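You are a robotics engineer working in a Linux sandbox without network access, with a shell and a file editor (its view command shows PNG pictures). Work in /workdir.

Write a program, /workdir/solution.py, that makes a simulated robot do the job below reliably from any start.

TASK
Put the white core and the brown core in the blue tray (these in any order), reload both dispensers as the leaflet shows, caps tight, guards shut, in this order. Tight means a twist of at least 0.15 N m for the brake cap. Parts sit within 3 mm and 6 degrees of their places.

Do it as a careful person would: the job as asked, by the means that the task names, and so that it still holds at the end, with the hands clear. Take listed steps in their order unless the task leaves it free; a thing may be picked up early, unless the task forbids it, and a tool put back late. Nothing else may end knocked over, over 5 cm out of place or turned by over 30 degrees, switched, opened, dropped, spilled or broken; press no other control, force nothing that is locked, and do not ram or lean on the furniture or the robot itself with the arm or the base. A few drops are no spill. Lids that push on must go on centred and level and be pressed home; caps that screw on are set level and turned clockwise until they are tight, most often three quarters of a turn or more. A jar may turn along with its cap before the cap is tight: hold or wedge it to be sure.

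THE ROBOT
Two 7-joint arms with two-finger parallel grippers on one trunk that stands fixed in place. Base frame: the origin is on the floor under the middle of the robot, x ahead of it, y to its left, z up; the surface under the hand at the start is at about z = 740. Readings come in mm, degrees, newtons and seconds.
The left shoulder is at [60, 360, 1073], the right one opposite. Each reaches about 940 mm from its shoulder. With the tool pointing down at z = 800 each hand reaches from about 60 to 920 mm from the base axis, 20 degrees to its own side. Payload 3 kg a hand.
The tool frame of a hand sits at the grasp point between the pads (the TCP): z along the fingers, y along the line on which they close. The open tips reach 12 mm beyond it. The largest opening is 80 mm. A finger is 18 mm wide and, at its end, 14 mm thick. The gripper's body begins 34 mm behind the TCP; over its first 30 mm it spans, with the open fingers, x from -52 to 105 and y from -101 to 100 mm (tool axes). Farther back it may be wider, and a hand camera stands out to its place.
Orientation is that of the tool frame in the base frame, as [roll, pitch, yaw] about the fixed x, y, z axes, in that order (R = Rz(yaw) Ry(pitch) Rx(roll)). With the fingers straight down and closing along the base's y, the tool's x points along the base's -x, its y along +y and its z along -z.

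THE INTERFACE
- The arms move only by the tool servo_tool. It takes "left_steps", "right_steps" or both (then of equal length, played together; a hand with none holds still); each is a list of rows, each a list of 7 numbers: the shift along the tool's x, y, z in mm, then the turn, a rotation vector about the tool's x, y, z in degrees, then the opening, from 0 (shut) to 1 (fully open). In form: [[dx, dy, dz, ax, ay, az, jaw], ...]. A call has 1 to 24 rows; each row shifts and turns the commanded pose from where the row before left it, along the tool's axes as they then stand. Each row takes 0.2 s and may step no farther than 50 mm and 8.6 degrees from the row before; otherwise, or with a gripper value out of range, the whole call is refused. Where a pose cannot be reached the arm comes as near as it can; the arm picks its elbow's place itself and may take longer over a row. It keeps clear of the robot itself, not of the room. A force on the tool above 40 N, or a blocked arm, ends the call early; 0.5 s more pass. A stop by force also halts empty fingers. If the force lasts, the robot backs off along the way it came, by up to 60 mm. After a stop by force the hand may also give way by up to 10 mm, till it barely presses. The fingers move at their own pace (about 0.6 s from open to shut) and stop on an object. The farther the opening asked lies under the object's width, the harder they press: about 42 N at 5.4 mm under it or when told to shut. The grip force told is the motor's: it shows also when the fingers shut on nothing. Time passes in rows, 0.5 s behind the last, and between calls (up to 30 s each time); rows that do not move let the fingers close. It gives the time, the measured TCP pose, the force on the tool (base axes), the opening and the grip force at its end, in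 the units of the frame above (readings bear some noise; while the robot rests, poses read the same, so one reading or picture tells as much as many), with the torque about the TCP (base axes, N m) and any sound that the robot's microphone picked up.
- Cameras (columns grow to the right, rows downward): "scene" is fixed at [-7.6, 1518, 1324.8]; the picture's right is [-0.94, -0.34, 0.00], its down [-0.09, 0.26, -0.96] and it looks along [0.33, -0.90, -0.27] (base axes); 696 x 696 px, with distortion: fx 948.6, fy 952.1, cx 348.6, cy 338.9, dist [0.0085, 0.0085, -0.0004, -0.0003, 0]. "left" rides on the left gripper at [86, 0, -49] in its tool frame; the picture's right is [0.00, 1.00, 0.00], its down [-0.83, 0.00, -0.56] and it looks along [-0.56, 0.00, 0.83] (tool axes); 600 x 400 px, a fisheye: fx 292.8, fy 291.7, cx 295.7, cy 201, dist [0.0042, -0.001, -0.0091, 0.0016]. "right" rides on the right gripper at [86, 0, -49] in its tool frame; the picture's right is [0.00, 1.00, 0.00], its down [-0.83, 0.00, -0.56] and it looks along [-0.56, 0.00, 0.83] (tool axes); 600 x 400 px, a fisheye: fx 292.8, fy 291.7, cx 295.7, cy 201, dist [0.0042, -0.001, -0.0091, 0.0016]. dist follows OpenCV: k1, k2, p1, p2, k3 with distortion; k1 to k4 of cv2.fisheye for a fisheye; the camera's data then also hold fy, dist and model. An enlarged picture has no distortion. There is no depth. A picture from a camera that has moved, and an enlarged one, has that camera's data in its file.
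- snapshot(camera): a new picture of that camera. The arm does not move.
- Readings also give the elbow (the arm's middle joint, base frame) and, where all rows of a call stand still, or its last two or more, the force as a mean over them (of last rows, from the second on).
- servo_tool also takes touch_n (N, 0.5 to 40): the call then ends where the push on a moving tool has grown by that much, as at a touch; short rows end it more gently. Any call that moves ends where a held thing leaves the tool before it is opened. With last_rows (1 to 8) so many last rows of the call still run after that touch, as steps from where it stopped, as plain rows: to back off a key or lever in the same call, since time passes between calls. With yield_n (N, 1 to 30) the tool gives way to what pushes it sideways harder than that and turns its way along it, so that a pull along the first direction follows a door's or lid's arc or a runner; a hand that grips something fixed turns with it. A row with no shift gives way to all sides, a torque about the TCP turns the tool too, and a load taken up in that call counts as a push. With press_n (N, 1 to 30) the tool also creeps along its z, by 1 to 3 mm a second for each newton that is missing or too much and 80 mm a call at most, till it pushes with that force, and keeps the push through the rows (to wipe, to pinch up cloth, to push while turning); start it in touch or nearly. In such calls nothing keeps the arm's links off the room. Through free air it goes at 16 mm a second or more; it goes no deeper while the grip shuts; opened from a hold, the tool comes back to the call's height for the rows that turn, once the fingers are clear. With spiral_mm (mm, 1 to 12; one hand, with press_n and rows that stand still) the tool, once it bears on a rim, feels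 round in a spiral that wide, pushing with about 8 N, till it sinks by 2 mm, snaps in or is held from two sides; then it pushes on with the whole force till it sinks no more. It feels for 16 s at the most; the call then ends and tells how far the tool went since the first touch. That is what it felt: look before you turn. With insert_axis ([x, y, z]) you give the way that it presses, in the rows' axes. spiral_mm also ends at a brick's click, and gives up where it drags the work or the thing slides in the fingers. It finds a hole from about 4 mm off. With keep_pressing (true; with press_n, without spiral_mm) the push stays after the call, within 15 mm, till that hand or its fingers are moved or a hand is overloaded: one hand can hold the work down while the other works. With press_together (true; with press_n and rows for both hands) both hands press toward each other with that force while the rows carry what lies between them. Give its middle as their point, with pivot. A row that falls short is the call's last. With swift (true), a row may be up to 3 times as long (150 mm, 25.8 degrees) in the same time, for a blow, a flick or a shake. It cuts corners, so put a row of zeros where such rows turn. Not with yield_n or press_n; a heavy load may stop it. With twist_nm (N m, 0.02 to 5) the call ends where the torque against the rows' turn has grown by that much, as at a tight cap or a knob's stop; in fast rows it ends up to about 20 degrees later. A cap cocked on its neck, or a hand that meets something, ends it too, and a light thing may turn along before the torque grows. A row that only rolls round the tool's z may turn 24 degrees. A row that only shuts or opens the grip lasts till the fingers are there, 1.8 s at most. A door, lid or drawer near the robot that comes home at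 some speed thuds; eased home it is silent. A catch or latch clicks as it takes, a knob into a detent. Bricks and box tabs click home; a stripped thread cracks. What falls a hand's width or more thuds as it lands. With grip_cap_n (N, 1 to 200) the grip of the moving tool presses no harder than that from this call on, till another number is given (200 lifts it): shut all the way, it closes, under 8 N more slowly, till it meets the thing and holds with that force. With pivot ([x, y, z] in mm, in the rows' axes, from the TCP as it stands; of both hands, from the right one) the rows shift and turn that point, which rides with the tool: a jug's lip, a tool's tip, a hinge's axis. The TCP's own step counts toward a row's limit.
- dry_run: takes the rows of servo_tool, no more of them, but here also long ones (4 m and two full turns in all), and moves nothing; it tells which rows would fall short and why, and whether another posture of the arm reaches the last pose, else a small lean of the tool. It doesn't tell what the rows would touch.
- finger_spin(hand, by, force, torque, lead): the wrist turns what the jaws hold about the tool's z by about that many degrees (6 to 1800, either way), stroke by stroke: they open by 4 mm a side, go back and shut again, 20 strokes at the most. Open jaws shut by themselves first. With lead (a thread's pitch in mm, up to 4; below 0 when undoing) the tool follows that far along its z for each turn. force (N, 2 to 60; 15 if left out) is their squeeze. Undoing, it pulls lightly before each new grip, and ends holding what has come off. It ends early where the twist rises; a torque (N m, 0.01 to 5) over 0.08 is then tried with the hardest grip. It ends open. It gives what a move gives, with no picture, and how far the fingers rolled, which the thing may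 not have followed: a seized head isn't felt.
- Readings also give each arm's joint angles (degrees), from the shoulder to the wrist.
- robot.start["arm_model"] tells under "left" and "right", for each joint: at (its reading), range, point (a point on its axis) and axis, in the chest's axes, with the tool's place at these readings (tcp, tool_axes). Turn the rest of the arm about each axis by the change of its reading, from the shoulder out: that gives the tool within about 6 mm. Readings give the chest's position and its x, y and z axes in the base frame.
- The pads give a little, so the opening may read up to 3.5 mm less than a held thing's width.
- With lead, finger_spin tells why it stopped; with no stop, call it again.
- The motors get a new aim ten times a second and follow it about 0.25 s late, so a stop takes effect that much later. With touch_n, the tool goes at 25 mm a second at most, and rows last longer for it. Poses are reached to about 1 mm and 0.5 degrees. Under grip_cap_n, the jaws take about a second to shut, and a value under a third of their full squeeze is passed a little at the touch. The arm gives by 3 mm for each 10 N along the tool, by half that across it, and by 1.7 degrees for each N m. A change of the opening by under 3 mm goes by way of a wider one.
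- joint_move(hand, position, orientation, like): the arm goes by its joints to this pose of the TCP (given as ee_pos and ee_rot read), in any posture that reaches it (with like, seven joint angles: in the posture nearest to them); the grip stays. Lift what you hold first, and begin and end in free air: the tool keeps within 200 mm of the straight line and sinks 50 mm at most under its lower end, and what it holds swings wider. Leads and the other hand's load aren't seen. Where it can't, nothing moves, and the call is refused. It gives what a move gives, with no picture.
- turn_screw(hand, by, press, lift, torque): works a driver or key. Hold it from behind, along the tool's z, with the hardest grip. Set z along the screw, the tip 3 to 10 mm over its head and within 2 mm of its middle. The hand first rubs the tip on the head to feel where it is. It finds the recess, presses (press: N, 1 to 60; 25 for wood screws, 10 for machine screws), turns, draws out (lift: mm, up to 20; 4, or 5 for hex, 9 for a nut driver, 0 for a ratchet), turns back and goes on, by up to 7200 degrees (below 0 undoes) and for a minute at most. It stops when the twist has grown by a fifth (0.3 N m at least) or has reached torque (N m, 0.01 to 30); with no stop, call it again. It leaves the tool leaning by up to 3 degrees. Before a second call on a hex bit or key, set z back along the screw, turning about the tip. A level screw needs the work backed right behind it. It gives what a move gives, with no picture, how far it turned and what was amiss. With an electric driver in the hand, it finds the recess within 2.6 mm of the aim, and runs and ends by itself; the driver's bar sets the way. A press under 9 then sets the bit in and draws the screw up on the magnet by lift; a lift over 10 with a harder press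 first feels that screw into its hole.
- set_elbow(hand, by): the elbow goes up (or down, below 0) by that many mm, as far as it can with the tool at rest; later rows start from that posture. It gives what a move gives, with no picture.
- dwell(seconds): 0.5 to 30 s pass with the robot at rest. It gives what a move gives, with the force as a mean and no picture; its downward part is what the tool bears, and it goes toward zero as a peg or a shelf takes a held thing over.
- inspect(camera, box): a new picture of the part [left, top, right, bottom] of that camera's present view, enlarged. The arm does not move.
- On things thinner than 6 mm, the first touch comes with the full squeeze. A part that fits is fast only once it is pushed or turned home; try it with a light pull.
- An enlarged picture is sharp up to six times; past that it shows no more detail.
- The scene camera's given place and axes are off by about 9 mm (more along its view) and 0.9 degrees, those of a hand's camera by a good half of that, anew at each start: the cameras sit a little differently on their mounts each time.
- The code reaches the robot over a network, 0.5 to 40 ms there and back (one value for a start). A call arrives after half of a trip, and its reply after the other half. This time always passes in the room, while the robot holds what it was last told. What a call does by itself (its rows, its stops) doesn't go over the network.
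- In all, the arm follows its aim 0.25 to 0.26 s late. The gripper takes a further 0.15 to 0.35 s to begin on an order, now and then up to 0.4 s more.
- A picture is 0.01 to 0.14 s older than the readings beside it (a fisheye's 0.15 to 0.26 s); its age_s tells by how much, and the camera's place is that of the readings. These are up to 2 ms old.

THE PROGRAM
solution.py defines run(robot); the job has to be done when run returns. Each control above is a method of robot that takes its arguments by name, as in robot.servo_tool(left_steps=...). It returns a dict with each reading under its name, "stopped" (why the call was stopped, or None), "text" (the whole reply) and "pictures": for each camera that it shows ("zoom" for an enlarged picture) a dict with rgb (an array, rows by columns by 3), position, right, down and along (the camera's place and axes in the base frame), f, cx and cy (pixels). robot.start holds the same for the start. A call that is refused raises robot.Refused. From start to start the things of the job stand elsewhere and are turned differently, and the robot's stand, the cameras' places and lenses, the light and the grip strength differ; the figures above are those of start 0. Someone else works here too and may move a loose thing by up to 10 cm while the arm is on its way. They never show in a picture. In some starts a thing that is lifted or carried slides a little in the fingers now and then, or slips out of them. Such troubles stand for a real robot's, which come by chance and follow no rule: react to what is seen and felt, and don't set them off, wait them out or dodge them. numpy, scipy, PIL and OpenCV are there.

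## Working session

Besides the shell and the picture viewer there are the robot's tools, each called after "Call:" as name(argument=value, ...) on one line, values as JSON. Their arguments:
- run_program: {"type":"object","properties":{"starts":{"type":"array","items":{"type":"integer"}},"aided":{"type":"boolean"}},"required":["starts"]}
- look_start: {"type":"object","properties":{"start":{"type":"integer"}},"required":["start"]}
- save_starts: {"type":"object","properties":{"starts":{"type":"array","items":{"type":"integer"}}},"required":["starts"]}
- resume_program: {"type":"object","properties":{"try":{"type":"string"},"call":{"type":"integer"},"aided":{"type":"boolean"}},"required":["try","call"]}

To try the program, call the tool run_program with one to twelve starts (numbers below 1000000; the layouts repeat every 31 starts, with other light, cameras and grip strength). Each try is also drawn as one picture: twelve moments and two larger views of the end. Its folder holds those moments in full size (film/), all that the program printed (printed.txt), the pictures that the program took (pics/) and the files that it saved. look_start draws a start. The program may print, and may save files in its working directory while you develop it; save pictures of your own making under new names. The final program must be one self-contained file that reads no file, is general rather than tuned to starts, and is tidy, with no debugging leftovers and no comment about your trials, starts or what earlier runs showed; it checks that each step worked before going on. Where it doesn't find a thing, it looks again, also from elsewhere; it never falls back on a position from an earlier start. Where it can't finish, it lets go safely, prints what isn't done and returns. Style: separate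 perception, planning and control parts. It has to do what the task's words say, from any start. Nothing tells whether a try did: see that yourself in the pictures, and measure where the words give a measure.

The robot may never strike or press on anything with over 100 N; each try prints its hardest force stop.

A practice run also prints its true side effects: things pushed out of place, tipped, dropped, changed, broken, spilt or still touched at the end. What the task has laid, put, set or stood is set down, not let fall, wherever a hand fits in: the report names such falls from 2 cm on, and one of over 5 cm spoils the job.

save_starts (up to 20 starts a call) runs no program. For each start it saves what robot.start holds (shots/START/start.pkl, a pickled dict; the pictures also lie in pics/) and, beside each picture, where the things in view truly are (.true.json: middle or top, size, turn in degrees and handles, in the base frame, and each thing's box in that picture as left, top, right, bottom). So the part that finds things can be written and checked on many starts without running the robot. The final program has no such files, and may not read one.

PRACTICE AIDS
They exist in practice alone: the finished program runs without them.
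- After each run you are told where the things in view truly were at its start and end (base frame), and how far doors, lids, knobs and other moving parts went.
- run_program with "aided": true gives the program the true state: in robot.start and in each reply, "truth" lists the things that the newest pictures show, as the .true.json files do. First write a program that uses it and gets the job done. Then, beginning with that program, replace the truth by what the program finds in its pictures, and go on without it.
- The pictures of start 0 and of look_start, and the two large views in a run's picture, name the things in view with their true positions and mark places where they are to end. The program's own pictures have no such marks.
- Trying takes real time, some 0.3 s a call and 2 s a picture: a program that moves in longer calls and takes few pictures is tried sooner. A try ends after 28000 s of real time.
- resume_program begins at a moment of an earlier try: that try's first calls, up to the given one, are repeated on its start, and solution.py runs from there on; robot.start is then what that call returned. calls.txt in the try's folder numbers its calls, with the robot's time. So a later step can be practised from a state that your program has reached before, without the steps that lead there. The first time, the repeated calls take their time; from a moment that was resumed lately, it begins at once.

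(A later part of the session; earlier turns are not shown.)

```bash
cd /workdir && wc -l src/*.py && cat build.sh && cat src/a_*.py src/b_*.py
```

```text
  141 src/a_geometry.py
  147 src/b_parts.py
  109 src/c_view.py
  131 src/d_edges.py
  110 src/e_looks.py
  280 src/f_find.py
  147 src/g_plan.py
  225 src/h_moves.py
  148 src/i_control.py
  415 src/j_work.py
 1853 total
#!/bin/sh
cd /workdir; if [ "$1" = clean ]; then cat src/*.py > solution.py; else cat src/*.py dbg.py > solution.py; fi; python -m py_compile solution.py && python -m pyflakes solution.py 2>/dev/null; true
"""Reload two hand tape dispensers as the leaflet shows.

Parts of this file: geometry and part models, perception, planning, control, the job.
Lengths are in mm and angles in degrees; a pose is a 4 x 4 matrix in the base frame.
"""
from collections import Counter
from contextlib import suppress
from functools import lru_cache, partial
from itertools import product
from types import SimpleNamespace as Plan

import cv2
import numpy as np
from scipy.optimize import least_squares
from scipy.spatial.transform import Rotation

# ======================================================================== geometry

UP = np.array([0.0, 0.0, 1.0])


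class Trouble(Exception):
    """A step did not work out; it may be tried again."""


class Dropped(Trouble):
    """The thing in the hand has left it."""


class Lost(Exception):
    """There is no use in trying again."""


def rot(axis, degrees):
    return Rotation.from_euler(axis, degrees, degrees=True).as_matrix()


def rotvec(R):
    return Rotation.from_matrix(R).as_rotvec(degrees=True)


def from_rotvec(v):
    return Rotation.from_rotvec(v, degrees=True).as_matrix()


def pose(p=(0, 0, 0), R=None):
    T = np.eye(4)
    T[:3, 3] = p
    if R is not None:
        T[:3, :3] = R
    return T


def flat(x, y, z, yaw=0.0):
    """Pose of a thing that stands upright."""
    return pose((x, y, z), rot("z", yaw))


def shifted(T, shift):
    return pose(T[:3, 3] + shift, T[:3, :3])


def inv(T):
    return pose(-T[:3, :3].T @ T[:3, 3], T[:3, :3].T)


def apply(T, points):
    return np.asarray(points, float) @ T[:3, :3].T + T[:3, 3]


def unit(v):
    v = np.asarray(v, float)
    return v / np.maximum(np.linalg.norm(v, axis=-1, keepdims=True), 1e-9)


def wrap(degrees):
    return (degrees + 180.0) % 360.0 - 180.0


def heading(degrees):
    a = np.radians(degrees)
    return np.stack([np.cos(a), np.sin(a), np.zeros_like(a)], axis=-1)


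def bearing(v):
    return float(np.degrees(np.arctan2(v[1], v[0])))


def yaw_of(T):
    return bearing(T[:3, 0])


def angle_between(a, b):
    return float(np.degrees(np.arccos(np.clip(unit(a) @ unit(b), -1, 1))))


def tilt_of(T):
    return angle_between(T[:3, 2], UP)


def gap_xy(a, b):
    return float(np.linalg.norm(np.asarray(a)[:2] - np.asarray(b)[:2]))


def distance(a, b):
    """Between the origins of two poses."""
    return float(np.linalg.norm(a[:3, 3] - b[:3, 3]))


def turn_between(a, b):
    """The smallest rotation that takes direction a to direction b."""
    return from_rotvec(unit(np.cross(a, b)) * angle_between(a, b))


def pointing_down(yaw, lean=0.0):
    """Tool axes with the fingers down. At yaw 0 the camera is on the robot's side; lean raises it."""
    return rot("z", yaw) @ np.diag([-1.0, 1.0, -1.0]) @ rot("y", lean)


def tool_yaw(T):
    return bearing(T[:3, 1]) - 90.0


def raised(T, height):
    return shifted(T, UP * height)


def ring(radius, z, count=48, start=0.0, end=360.0, centre=(0, 0)):
    a = np.linspace(start, end, count, endpoint=(end - start) < 360)
    return heading(a) * radius + [centre[0], centre[1], z]


def prism(outline, z0, z1):
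    outline = np.asarray(outline, float)[:, :2]
    return np.vstack([np.c_[outline, np.full(len(outline), z)] for z in (z0, z1)])


def rectangle(length, width, centre=(0, 0), yaw=0.0):
    corners = np.array([[1, 1, 0], [-1, 1, 0], [-1, -1, 0], [1, -1, 0]]) * [length / 2, width / 2, 0]
    return apply(flat(centre[0], centre[1], 0, yaw), corners)[:, :2]



# ======================================================================== the parts
# A solid is the vertex array of a convex block; a part is a list of solids in its own frame,
# whose origin is the middle of its foot.


def disc(radius, z0, z1, centre=(0, 0)):
    return prism(ring(radius, 0, 24 if radius < 20 else 60, centre=centre), z0, z1)


def strip(one_side, other_side, z0, z1):
    """Blocks that fill the space between two lines of equally many points."""
    a, b = np.asarray(one_side, float), np.asarray(other_side, float)
    return [prism([a[i], a[i + 1], b[i + 1], b[i]], z0, z1) for i in range(len(a) - 1)]


def band(inner, outer, z0, z1, start=0.0, end=359.99):
    count = int((end - start) / 15) + 2
    return strip(ring(inner, 0, count, start, end), ring(outer, 0, count, start, end), z0, z1)


def box(x, y, z):
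    return prism([(x[0], y[0]), (x[1], y[0]), (x[1], y[1]), (x[0], y[1])], *z)


TABLE_Z = 740.0

# The board's frame is that of the right-hand nest, on the board's top, with x toward the leaflet.
BOARD_THICKNESS = 12.2
BOARD_SLAB = box((-55, 145), (-152, 264), (-BOARD_THICKNESS, 0))
NEST_Y = {"teal": 0.0, "orange": 190.0}
NEST_DOT, NEST_DOT_RADIUS = (114.9, 47.95), 15.9
NEST_STOPS = ([apply(flat(0, 0, 0, a), np.vstack([box((44.6, 53), (-8, 8), (0, 0))[:4],
                                                  box((46.5, 53), (-8, 8), (7.5, 7.5))[:4]]))
               for a in (70, 145, -145, -70)]
              + [np.vstack([disc(4.4, 0, 6.7, peg), ring(3.1, 8.9, 24, centre=peg)])
                 for peg in ((103.4, 17.2), (109.9, -32.7))])
BOARD_STOPS = [stop + [0, y, 0] for y in NEST_Y.values() for stop in NEST_STOPS]
LEAFLET = [box((146 + 4 * i, 345), (-165, 268), (-BOARD_THICKNESS, 7.0 * i)) for i in range(38)]
RACK = box((-192, -92), (-146, -102), (-BOARD_THICKNESS, 1.8))
RACK_PINS = [disc(2.5, 0, 15, (x, -124)) for x in (-170, -114)]
TABLE_TOP = box((-243, 340), (-465, 568), (-BOARD_THICKNESS, -BOARD_THICKNESS))
WALL_X, SILL_X, SILL_Z = 340.0, 280.0, 285.0

# A dispenser's frame is in the middle of its hub, with x toward the blade.
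SEAT_Z = 12.0
HUB_TOP, CAP_SEAT, STUD_TOP = 46.0, 50.3, 61.0
PIN, PIN_TOP = (86.8, 3.6), 46.0
HINGE = (92.0, -21.2)
PLATE_X = (25, 35, 42, 52, 60, 68, 80, 89, 93, 105, 119)
PLATE = [disc(43.9, 0, 3.7)] + strip(
    np.c_[PLATE_X, (35, 28.3, 23.2, 19.6, 16.8, 15.6, 16.5, 17.1, 16.0, 7.1, -0.3)],
    np.c_[PLATE_X, (-33, -29.7, -27.9, -26.3, -25.4, -24.7, -23.7, -25.3, -26.3, -27, -24)], 0, 3.7)
HUB = [s for a in (0, 180) for s in band(33.7, 36.9, 0, 44.6, a - 52, a + 52)]
NOSE = prism([(132.3, -9), (120.5, -3), (104.5, -19.5), (104.7, -26.5), (116.3, -26.5)], 0, 50)
FITTINGS = [disc(7, 0, 46.6), disc(3, 0, STUD_TOP), disc(3, 0, PIN_TOP, PIN), disc(8, 5, 51, HINGE)]

# The guard in the frame of its hinge, as it stands at GUARD_OPEN degrees; at 0 it is home.
GUARD_OPEN, GUARD_TOP = 70.0, 49.5
GUARD_FACE = np.array([(13, 3.2), (10.6, -33.8), (7.7, -68.8), (6.3, -78.8), (4.3, -88.8), (1.2, -98.8),
                       (-3.7, -108.8), (-9, -116.3), (-14.5, -122.8)])
GUARD = strip(GUARD_FACE, GUARD_FACE - [2.2, 0], SEAT_Z, GUARD_TOP)

CORE_INNER, CORE_OUTER, CORE_HEIGHT = 37.8, 42.5, 36.0
ROLL_INNER, ROLL_OUTER, ROLL_HEIGHT = 38.1, 60.0, 35.0
ROLLER_RADIUS, ROLLER_HEIGHT = 8.5, 36.0
END_OVER_END = pose(UP * ROLLER_HEIGHT, rot("x", 180))
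CAP_RADIUS, KNOB_RADIUS, CAP_HEIGHT = 43.0, 15.0, 23.0
TRAY_SIZE, TRAY_HEIGHT, TRAY_FLOOR = (215.0, 115.0), 29.5, 4.0
TRAY_OUTSIDE = np.vstack([ring(9, z, 4, a, a + 90, corner) for size, z in (((188, 89), 0), ((197, 97), TRAY_HEIGHT))
                          for a, corner in zip((0, 90, 180, 270), rectangle(*size))])

SOLIDS = {
    "dispenser": PLATE + HUB + [NOSE] + FITTINGS,
    "core": band(CORE_INNER, CORE_OUTER, 0, CORE_HEIGHT),
    "roll": band(ROLL_INNER, ROLL_OUTER, 0, ROLL_HEIGHT),
    "roller": [disc(ROLLER_RADIUS, 0, ROLLER_HEIGHT)],
    "cap": [disc(CAP_RADIUS, 0, 3), disc(KNOB_RADIUS, 0, CAP_HEIGHT)],
    "tray": strip(rectangle(*TRAY_SIZE)[[0, 1, 2, 3, 0]],
                  rectangle(205, 105)[[0, 1, 2, 3, 0]], 0, TRAY_HEIGHT),
}


def guard_frame(angle):
    return flat(*HINGE, 0, angle - GUARD_OPEN)


class Thing:
    """A loose part: its kind and colour, and its pose once it has been seen."""

    def __init__(self, colour, kind, T=None):
        self.colour, self.kind, self.pose = colour, kind, T
        self.guard = GUARD_OPEN if kind == "dispenser" else None
        self.last_pose = T  # kept while the thing is out of sight
        self.base = None  # the dispenser or tray that carries it
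        self.goal, self.held = None, False

    def __str__(self):
        return f"the {self.colour} {self.kind}"

    def guard_solids(self, T):
        return [] if self.guard is None else [apply(T @ guard_frame(self.guard), s) for s in GUARD]

    def solids(self, T=None):
        """In the base frame, for the thing where it is or at pose T."""
        T = self.pose if T is None else T
        return [apply(T, s) for s in SOLIDS[self.kind]] + self.guard_solids(T)

    def middle(self, T=None):
        centre = {"dispenser": (42, -5, 25), "cap": (0, 0, 10)}.get(self.kind, (0, 0, 18))
        return apply(self.pose if T is None else T, centre)

    def motion_since(self, T):
        """The rigid motion that brought the thing from pose T to where it is, less a round thing's spin."""
        if not self.round:
            return self.pose @ inv(T)
        axis = self.pose[:3, 2] * np.sign(self.pose[:3, 2] @ T[:3, 2] + 1e-9)
        return pose(self.middle(), turn_between(T[:3, 2], axis)) @ pose(-self.middle(T))

    @property
    def done(self):
        return self.goal is not None and self.goal.met(self)

    @property
    def round(self):
        return self.kind not in ("dispenser", "tray")

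    @property
    def radius(self):
        return {"dispenser": 95, "core": 48, "roll": 65, "roller": 22, "cap": 46, "tray": 125}[self.kind]


# The hand in the tool frame. The camera's axes are right, down and along its view.
TIP = 12.0
FULL_OPENING = 80.0
CAMERA_MOUNT = pose((86, 0, -49), rot("y", -34.23) @ rot("z", 90))


def hand_boxes(opening):
    """(x range, y range, z range) of the blocks of the hand and wrist."""
    finger = [((-9, 9), (0, 14.2), (-6, TIP)), ((-9.5, 9.5), (5, 19.5), (-14, -6)),
              ((-10, 10), (9, 25.5), (-35, -14))]
    fingers = [(x, sorted(side * (np.array(y) + opening / 2)), z) for x, y, z in finger for side in (1, -1)]
    return fingers + [((-20, 20), (-101, 101), (-112, -34.6)), ((-53, -20), (-18, 18), (-82, -45)),
                      ((70, 108), (-13, 13), (-82, -49)), ((20, 70), (-13, 13), (-112, -75)),
                      ((-45, 45), (-45, 45), (-125, -105)), ((-80, 80), (-80, 80), (-260, -125))]
```

```bash
cd /workdir && cat src/i_*.py
```

```text
# ======================================================================== control

ROWS_PER_CALL = 24
ROW_TURN = 8.3


class Rig:
    """The robot with its latest readings."""

    def __init__(self, robot):
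        self.robot, self.reading = robot, robot.start
        self.arms = (Arm(self, "left"), Arm(self, "right"))

    def other(self, arm):
        return self.arms[1 - self.arms.index(arm)]

    def arm_of(self, reach):
        return next(arm for arm in self.arms if arm.reach is reach)

    def call(self, control, **arguments):
        """Use one of the robot's controls; returns why it stopped early, if it did."""
        try:
            self.reading = getattr(self.robot, control)(**arguments)
        except self.robot.Refused as refusal:
            raise Trouble(f"the robot refused ({refusal})") from None
        stopped = self.reading["stopped"]
        if stopped and "left the tool" in stopped:
            raise Dropped("it slipped out of the fingers")
        return stopped


class Arm:
    """One arm with its gripper and camera, and the thing that it holds."""

    def __init__(self, rig, side):
        self.rig, self.side, self.mount = rig, side, CAMERA_MOUNT
        start = rig.reading
        chest = pose(start["chest position"], np.array(start["chest axes"]).T)
        self.reach = Reach(apply(chest, start["arm_model"][side]["point"][0]))
        self.aim, self.opening = self.pose, FULL_OPENING  # as last commanded
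        self.load = self.in_hand = None

    def read(self, name):
        return np.asarray(self.rig.reading[f"{self.side}_{name}"], float)

    @property
    def pose(self):
        return pose(self.read("ee_pos"), rot("xyz", self.read("ee_rot")))

    @property
    def width(self):
        return float(self.read("width"))

    def path(self, corners, step, rests=True):
        """Poses, one for each row, from where the tool is aimed through these corners."""
        path = [self.aim]
        for corner in corners:
            if len(path) == 1 or not np.allclose(corner, path[-1], atol=0.01):
                path += self.reach.line(path[-1], corner, step, ROW_TURN) + [corner] * rests
        return path[1:]

    def play(self, path, **options):
        """Follow these poses; True if a touch that was asked for ended that."""
        for first in range(0, len(path), ROWS_PER_CALL):
            poses = [self.aim] + path[first:first + ROWS_PER_CALL]
            changes = [inv(a) @ b for a, b in zip(poses, poses[1:])]
            rows = [[float(v) for v in (*T[:3, 3], *rotvec(T[:3, :3]), self.opening / FULL_OPENING)] for T in changes]
            try:
                stopped = self.rig.call("servo_tool", **{f"{self.side}_steps": rows}, **options)
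            finally:
                self.aim = self.aim_after(poses)
            if stopped and not options:
                raise Trouble(f"the {self.side} arm was stopped ({stopped})")
            if stopped:
                return True
        return False

    def aim_after(self, poses):
        """The commanded pose after a call along these poses."""
        if "commanded pose is now the measured one" in self.rig.reading["text"]:
            return self.pose
        if self.rig.reading["stopped"]:
            poses = [poses[0]] + [T for a, b in zip(poses, poses[1:]) for T in self.reach.line(a, b, 0.2, 0.2)]
            poses = [min(poses, key=lambda T: distance(T, self.pose))]
        return poses[-1] if distance(poses[-1], self.pose) < 6 else self.pose

    def move(self, *corners, step=45.0):
        """Through free air."""
        for _ in range(2):
            self.play(self.path(corners, step))
            corners = corners[-1:]
            if distance(self.pose, corners[0]) < 6:
                return
        self.reach.caution += 8
        raise Trouble(f"the {self.side} arm fell short")

    def settle(self, T):
        """Come exactly over a place that is near."""
        for _ in range(3):
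            self.move(T, step=10.0)
            if gap_xy(self.pose[:3, 3], T[:3, 3]) < 0.9:
                return
            self.aim = shifted(self.aim, 0.6 * (self.pose - T)[:3, 3])

    def lift(self, height):
        self.move(raised(self.aim, height), step=10.0)

    def feel(self, *corners, force=4.0, step=5.0, rests=True):
        """Slowly, up to a touch; True if there was one."""
        return self.play(self.path(corners, step, rests), touch_n=force)

    def fingers(self, opening):
        self.opening = opening
        self.play([self.aim] * 2)

    def spin(self, degrees, torque, pitch):
        """Screw on what stands between the fingers; True once it resists with this torque."""
        stopped = self.rig.call("finger_spin", hand=self.side, by=degrees, force=20.0, torque=torque, lead=pitch)
        self.aim, self.opening = self.pose, min(self.width, FULL_OPENING)
        return "torque asked for" in (stopped or "")

    def snapshot(self):
        picture = self.rig.robot.snapshot(camera=self.side)["pictures"][self.side]
        return View(picture, self.pose, self.mount, self.width)

    def points(self):
        """Points on the hand and its load, in the tool frame."""
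        if self.load is None:
            return hand_points(5 * round(max(self.opening, self.width) / 5))
        return np.vstack([hand_points(5 * round(self.width / 5)), skin_points(self.load.solids(self.in_hand))])

    def take(self, thing, planned):
        """Shut the fingers on a thing, for which this tool pose was planned."""
        opening = self.opening
        self.fingers(0.0)
        if abs(self.width - GRIPS[thing.kind].width) > 3.5:
            self.fingers(opening)
            raise Trouble("the fingers did not shut on it")
        self.load, self.in_hand = thing, inv(planned) @ thing.pose
        self.in_hand[[0, 2], 3] = (inv(self.pose) @ thing.pose)[[0, 2], 3]  # along y the pads draw it to their middle
        thing.held, thing.base = True, None

    def release(self):
        thing, self.load = self.load, None
        thing.held = False
        self.fingers(GRIPS[thing.kind].opening)
```

```bash
cd /workdir && cat src/j_*.py
```

```text
# ======================================================================== skills

CAP_TORQUE, CAP_PITCH = 0.3, 1.0
GUARD_PUSHED, GUARD_SHUT = 4.0, 10.0
# Where to feel for the way in, away from the camera and across it: a picture tells the first less well.
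PROBES = ((0, 0), (1.4, 0), (-1.4, 0), (0, 1.4), (0, -1.4), (2.8, 0), (-2.8, 0))


class Worker:
    """Looks, picks, places, screws and pushes with the rig, and keeps the scene up to date."""

    def __init__(self, rig):
        self.rig, self.scene = rig, None
        self.reaches = [arm.reach for arm in rig.arms]

    # ---- getting about

    def go(self, arm, T):
        route = plan_route(arm.reach, Relief.around(self.scene), arm.aim, T, arm.points())
        arm.move(*route, step=45.0 if arm.load is None else 28.0)

    def park(self, arm):
        aside = pose((380, 480 * arm.reach.side, self.scene.table_z + 290), pointing_down(0))
        if distance(arm.pose, aside) > 20:
            self.go(arm, aside)

    def travel(self, arm, T):
        self.park(self.rig.other(arm))
        self.go(arm, T)

    def hover(self, arm, T):
        """Go to a safe height straight over a tool pose."""
        height = safe_height(Relief.around(self.scene), T, arm.points())
        self.travel(arm, raised(T, max(height - T[2, 3], 30)))

    # ---- looking

    def snapshot(self, arm):
        if arm.load is not None:
            self.scene.move(arm.load, arm.pose @ arm.in_hand)
        return arm.snapshot()

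    def look(self, arm, point, span, yaw, lean=10):
        """A list with a view of this point from `span` away, or an empty one if the arm cannot get one."""
        T = plan_look(arm.reach, Relief.around(self.scene), point, span, yaw, lean, arm.points())
        if T is None:
            return []
        self.travel(arm, T)
        return [self.snapshot(arm)]

    def overview(self, arm, spots):
        """Views from high over the arm's side of the table; spots are (x, y, yaw, lean) in the board's frame."""
        views = []
        for x, y, yaw, lean in spots:
            R = pointing_down(yaw, lean)
            T = pose(apply(self.scene.board, (x, y, 320)) - R @ CAMERA_MOUNT[:3, 3], R)
            if arm.reach.spare(T) > 0:
                self.travel(arm, T)
                views.append(self.snapshot(arm))
        return views

    def get_bearings(self):
        """Find the board, fit the cameras' mounts on it, and find the loose things."""
        for x, y in ((520, 190), (620, 170), (420, 260)):
            first = []
            for arm in self.rig.arms:
                arm.move(pose((x, y * arm.reach.side, TABLE_Z + 280), pointing_down(0)))
                first.append([arm.snapshot()])
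            board = find_board(sum(first, []))
            if board is not None:
                break
        else:
            raise Lost("the board with the nests is not to be seen")
        self.scene, wide = Scene(board), []
        for arm, views in zip(self.rig.arms, first):
            side = arm.reach.side
            for yaw, lean in ((-80, 0), (-165, -5), (-45, -20), (0, 20), (60, -5)):
                views += self.look(arm, apply(board, (30, 95 + 25 * side, 0)), 270, yaw * side, lean)
            wide.append(self.overview(arm, OVERVIEWS[0][arm.side]))
        fit, mounts = calibrate(first, board)
        if fit.share < ENOUGH:
            raise Lost("the cameras do not agree on the board")
        self.scene.board = fit.pose
        for arm, mount, views in zip(self.rig.arms, mounts, wide):
            arm.mount = mount
            for view in views:
                view.pose = view.tool @ mount
        update_scene(self.scene, sum(first + wide, []), self.scene.things)

    def nearer_arm(self, point):
        holding = [arm for arm in self.rig.arms if arm.load is not None]
        return min(holding or self.rig.arms, key=lambda arm: gap_xy(arm.reach.shoulder, point))

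    def search(self, thing):
        """Find a thing that is not known: about where it was last, then all over the table."""
        if thing.pose is None and thing.last_pose is not None:
            point = np.array([*thing.middle(thing.last_pose)[:2], self.scene.table_z + 20])
            arm = self.nearer_arm(point)
            if arm.load is None:
                arm.opening = FULL_OPENING
            middle = arm.reach.middle_yaw(pose(point, pointing_down(0)))
            views = sum((self.look(arm, point, 290, middle + turn) for turn in (-100, 0, 100)), [])
            if views:
                update_scene(self.scene, views, [thing])
        for spots in OVERVIEWS:
            if thing.pose is None:
                update_scene(self.scene, sum((self.overview(a, spots[a.side]) for a in self.rig.arms), []), [thing])
        if thing.pose is None:
            raise Lost(f"{thing} is nowhere to be seen")

    def check(self, arm, thing):
        """Look at a thing that has just been handled, and at what carries it."""
        both = [t for t in (thing, thing.base) if t is not None]
        point = np.mean([t.middle() for t in both], axis=0)
        views = self.look(arm, point, 210, tool_yaw(arm.aim)) or [self.snapshot(arm)]
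        update_scene(self.scene, views, both, settling=[thing])

    # ---- picking

    def reach_for(self, thing, plan):
        """Bring the open fingers round a thing after a last look from above; returns the arm and its grip's pose."""
        arm, aside = self.rig.arm_of(plan.reach), pose((0, plan.aside, 0))
        before = {t: t.pose for t in self.scene.things if t.pose is not None}
        arm.opening = plan.opening
        self.hover(arm, plan.pose @ aside)
        update_scene(self.scene, [self.snapshot(arm)], [thing])
        if thing.pose is None or any(gap_xy(t.middle(), t.middle(was)) > 8 for t, was in before.items()):
            raise Trouble("things are not where they were")
        motion = thing.motion_since(before[thing])
        if np.linalg.norm(rotvec(motion[:3, :3])) > 10:
            raise Trouble("it has turned")
        T = motion @ plan.pose @ aside
        arm.settle(raised(T, arm.aim[2, 3] - T[2, 3] - 3))
        if arm.feel(T) and arm.pose[2, 3] > T[2, 3] + 3:
            raise Trouble("the fingers met something on the way down")
        return arm, motion @ plan.pose

    def pick(self, thing, plan):
        """Take a thing and lift it; returns the arm that holds it."""
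        if plan is None:
            raise Trouble("no hand can get at it")
        arm, T = self.reach_for(thing, plan)
        arm.take(thing, T)
        arm.lift(45)
        return arm

    def pick_upright(self, thing, goal):
        """Take a thing with a grip that gets it to its goal, or else to a place from which another grip can."""
        relief = Relief.around(self.scene, thing)
        return self.pick(thing, plan_pick(self.reaches, relief, thing, goal)
                         or plan_pick(self.reaches, relief, thing, self.waiting_place(thing)))

    def pick_lying(self, roller):
        """Take a lying roller with one hand and pass it, end on, to the other."""
        giver = self.pick(roller, plan_pick_lying(self.reaches, Relief.around(self.scene, roller), roller))
        taker = self.rig.other(giver)
        show, take = plan_handover(self.scene, giver.reach, giver.in_hand)
        self.travel(giver, raised(show, 3))
        giver.settle(show)
        taker.opening = GRIPS["roller"].opening + 6
        self.go(taker, take @ pose((0, 0, -110)))
        taker.move(take @ pose((0, 0, -35)), step=20.0)
        try:
            if taker.feel(take) and distance(taker.pose, take) > 4:
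                raise Trouble("the hands did not meet")
            held = giver.pose @ giver.in_hand
            self.scene.move(roller, held @ END_OVER_END if held[:3, 2] @ take[:3, 2] > 0 else held)
            taker.take(roller, take)
        except Trouble:
            taker.move(take @ pose((0, 0, -110)), step=20.0)
            raise
        giver.release()
        roller.held = True
        giver.move(giver.aim @ pose((0, 0, -90)), step=15.0)
        return taker

    # ---- placing

    def waiting_place(self, thing):
        """Somewhere for a thing to stand meanwhile, clear of the nests."""
        nests = [solid for colour in NEST_Y for solid in nest_solids(self.scene, colour)]
        places = free_places(self.scene, Relief.around(self.scene, thing), self.reaches, thing, nests)
        return Goal("a free place", None, places, 0.0, 10.0)

    def measure_load(self, arm, goal):
        """See in one picture how the load sits in the fingers and where its goal is."""
        view = self.snapshot(arm)
        fit = fit_in_hand(self.scene, arm.load, view)
        if fit.share > ENOUGH:
            arm.in_hand = inv(view.tool) @ fit.pose
            self.scene.move(arm.load, fit.pose)
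        if goal.base is not None:
            update_scene(self.scene, [view], [goal.base])
            self.search(goal.base)
            if goal.base.goal is not None and not goal.base.done:
                raise Trouble(f"{goal.base} has left its nest")

    def set_down(self, arm, goal):
        """Seat the arm's load at a goal and let go; False if the arm cannot get it there."""
        thing = arm.load
        for _ in range(3):
            plan = plan_placing(arm.reach, Relief.around(self.scene), thing, goal, inv(arm.in_hand))
            if plan is None:
                return False
            self.hover(arm, plan.pose)
            if arm.feel(raised(plan.pose, goal.entry + 12)):
                arm.lift(15)
            self.measure_load(arm, goal)
            seat = nearest_seat(thing, arm.pose @ arm.in_hand, goal.places(self.scene, thing))
            aim = seat @ inv(arm.in_hand)
            if gap_xy(aim[:3, 3], arm.pose[:3, 3]) < 15 and self.lower(arm, aim, goal, plan.above):
                self.scene.move(thing, seat)
                thing.base = goal.base
                arm.release()
                arm.lift(40)
                self.check(arm, thing)
                return True
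        raise Trouble(f"it does not go into {goal.name}")

    def lower(self, arm, aim, goal, above):
        """Lower the load until it is borne, or as near to that as the fingers have room; True if it got there."""
        def short():
            return arm.pose[2, 3] - aim[2, 3] - above

        across = unit(aim[:3, 1] * [1, 1, 0])
        for away, aside in PROBES if goal.snug else PROBES[:1]:
            T = shifted(aim, away * np.cross(across, UP) + aside * across)
            end = raised(T, above or -7)
            arm.settle(raised(T, goal.entry + 5))
            arm.feel(end, step=4.0)
            if 3 < short() < goal.entry - above - 5:
                arm.feel(end, force=7.0)
            if short() <= 3:
                return True
            arm.move(raised(T, goal.entry + 7), step=10.0)
        return False

    def carry(self, thing, goal):
        """Take a thing to a goal, or to a place from which it can be taken there."""
        arm = self.pick_lying(thing) if tilt_of(thing.pose) > LYING else self.pick_upright(thing, goal)
        if not (self.set_down(arm, goal) or self.set_down(arm, self.waiting_place(thing))):
            raise Trouble("there is no place for it")

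    def empty_hands(self, dropped=False):
        """After trouble: set down what is still held; where that fails, the thing has to be found anew."""
        for arm in self.rig.arms:
            thing = arm.load
            try:
                if thing is not None and not dropped and not self.set_down(arm, self.waiting_place(thing)):
                    raise Trouble("there is no free place")
            except Dropped:
                pass
            except (Trouble, Lost):
                with suppress(Trouble):
                    arm.feel(raised(arm.aim, self.scene.table_z - arm.aim[2, 3]))
            if arm.load is not None:
                self.scene.move(thing, arm.pose @ arm.in_hand)
                arm.release()
                thing.pose = None

    def stand_clear(self):
        self.empty_hands()
        for arm in self.rig.arms:
            self.park(arm)

    # ---- caps and guards

    def tighten(self, cap):
        """Screw a cap on; True once it is tight."""
        plan = plan_twist(self.reaches, Relief.around(self.scene, cap), cap)
        if plan is None:
            raise Trouble("no hand can turn it")
        arm, _ = self.reach_for(cap, plan)
        tight = any(arm.spin(1080.0, CAP_TORQUE, CAP_PITCH) for _ in range(4))
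        arm.lift(40)
        return tight

    def look_at_guard(self, dispenser):
        """True if a new picture shows the guard shut."""
        arm = self.nearer_arm(dispenser.middle())
        views = self.look(arm, apply(dispenser.pose, (55, -45, 30)), 250, tool_yaw(arm.aim)) or [self.snapshot(arm)]
        update_scene(self.scene, views, [dispenser])
        self.search(dispenser)
        angle = guard_angle(dispenser, views)
        dispenser.guard = dispenser.guard if angle is None else angle
        return angle is not None and angle <= GUARD_SHUT

    def push_guard(self, dispenser):
        """Ease a guard shut, or part of the way if one push cannot do it."""
        plan = (plan_guard_push(self.reaches, self.scene, dispenser, GUARD_PUSHED)
                or plan_guard_push(self.reaches, self.scene, dispenser, max(dispenser.guard - 25, GUARD_PUSHED)))
        if plan is None:
            raise Trouble("no hand can get behind the guard")
        arm = self.rig.arm_of(plan.reach)
        arm.opening = 0.0
        self.hover(arm, plan.poses[0])
        if arm.feel(plan.poses[0]):
            raise Trouble("the fingers met something on the way down")
        arm.feel(*plan.poses[1:], force=6.0, rests=False)
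        reached = int(np.argmin([distance(T, arm.pose) for T in plan.poses]))
        arm.move(plan.poses[max(reached - 6, 0)], step=5.0)


# ======================================================================== the job

ROLL_FOR = {"teal": "red", "orange": "yellow"}
GOES = 12  # at one step


class Placing:
    """A step that brings one of some like things to a goal."""

    def __init__(self, name, choice, goal):
        self.name, self.choice, self.goal, self.thing = name, choice, goal, None

    def done(self):
        return self.thing is not None and self.thing.done

    def work(self, worker):
        if self.goal.base is not None:
            worker.search(self.goal.base)
        if self.thing is None:
            seat = self.goal.seats_now()[0]
            self.thing = min((t for t in self.choice if t.goal is None),
                             key=lambda t: np.inf if t.pose is None else distance(t.pose, seat))
            self.thing.goal = self.goal
        worker.search(self.thing)
        if self.done():
            return
        in_the_way = in_nest(worker.scene, self.thing) if self.thing.kind == "dispenser" else []
        if in_the_way:
            worker.carry(in_the_way[0], worker.waiting_place(in_the_way[0]))
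        else:
            worker.carry(self.thing, self.goal)


class Tightening:
    def __init__(self, name, placing):
        self.name, self.placing, self.tight = name, placing, False

    def done(self):
        return self.tight

    def work(self, worker):
        self.tight = worker.tighten(self.placing.thing)


class Shutting:
    def __init__(self, name, dispenser):
        self.name, self.dispenser, self.shut = name, dispenser, False

    def done(self):
        return self.shut

    def work(self, worker):
        self.shut = worker.look_at_guard(self.dispenser)
        if not self.shut and self.dispenser.done:
            worker.push_guard(self.dispenser)


def job_steps(scene):
    """The cores, then the leaflet's steps in their order."""
    def mounting(what, choice, dispenser, place, seat, top, slide=0):
        goal = Goal(f"its place on the {place}", dispenser, [flat(*seat)], top - seat[2], 5, snug=True, slide=slide)
        return Placing(f"{what} onto {dispenser}", choice, goal)

    tray = Goal("the tray", scene.tray, [flat(x, 0, TRAY_FLOOR) for x in (-48, 48)], TRAY_HEIGHT - TRAY_FLOOR, 12,
                slide=8)
    steps = [Placing(f"{core} into the tray", [core], tray) for core in scene.cores]
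    for d in scene.dispensers:
        steps.append(Placing(f"{d} into its nest", [d], Goal("its nest", None, [scene.nest(d.colour)], 9, 5, snug=True)))
    for d in scene.dispensers:
        steps.append(mounting("a roller", scene.rollers, d, "pin", (*PIN, SEAT_Z), PIN_TOP, slide=16))
    for d in scene.dispensers:
        rolls = [roll for roll in scene.rolls if roll.colour == ROLL_FOR[d.colour]]
        steps.append(mounting(rolls[0], rolls, d, "hub", (0, 0, SEAT_Z), HUB_TOP))
    for d in scene.dispensers:
        steps.append(mounting("a cap", scene.caps, d, "stud", (0, 0, CAP_SEAT), STUD_TOP))
        steps.append(Tightening(f"the cap of {d} tight", steps[-1]))
    return steps + [Shutting(f"the guard of {d} shut", d) for d in scene.dispensers]


def work_through(worker, steps):
    """Always work on the first step that is not done, so that one that has come undone is mended."""
    goes, last = Counter(), None
    while step := next((s for s in steps if not s.done()), None):
        goes[step] += 1
        if goes[step] > GOES:
            raise Lost(f"no success with {step.name}")
        if step is not last:
            print(f"Working on: {step.name}")
            for reach in worker.reaches:
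                reach.caution = 0.0
        last = step
        try:
            step.work(worker)
        except Trouble as trouble:
            print(f"Trouble: {trouble}")
            worker.empty_hands(isinstance(trouble, Dropped))


def run(robot):
    worker, steps = Worker(Rig(robot)), []
    try:
        worker.get_bearings()
        steps = job_steps(worker.scene)
        work_through(worker, steps)
        print("All done.")
    except (Trouble, Lost) as trouble:
        print(f"Stopped: {trouble}. Not done:", "; ".join(s.name for s in steps if not s.done()) or "the whole job")
    if worker.scene is not None:
        with suppress(Trouble):
            worker.stand_clear()
```

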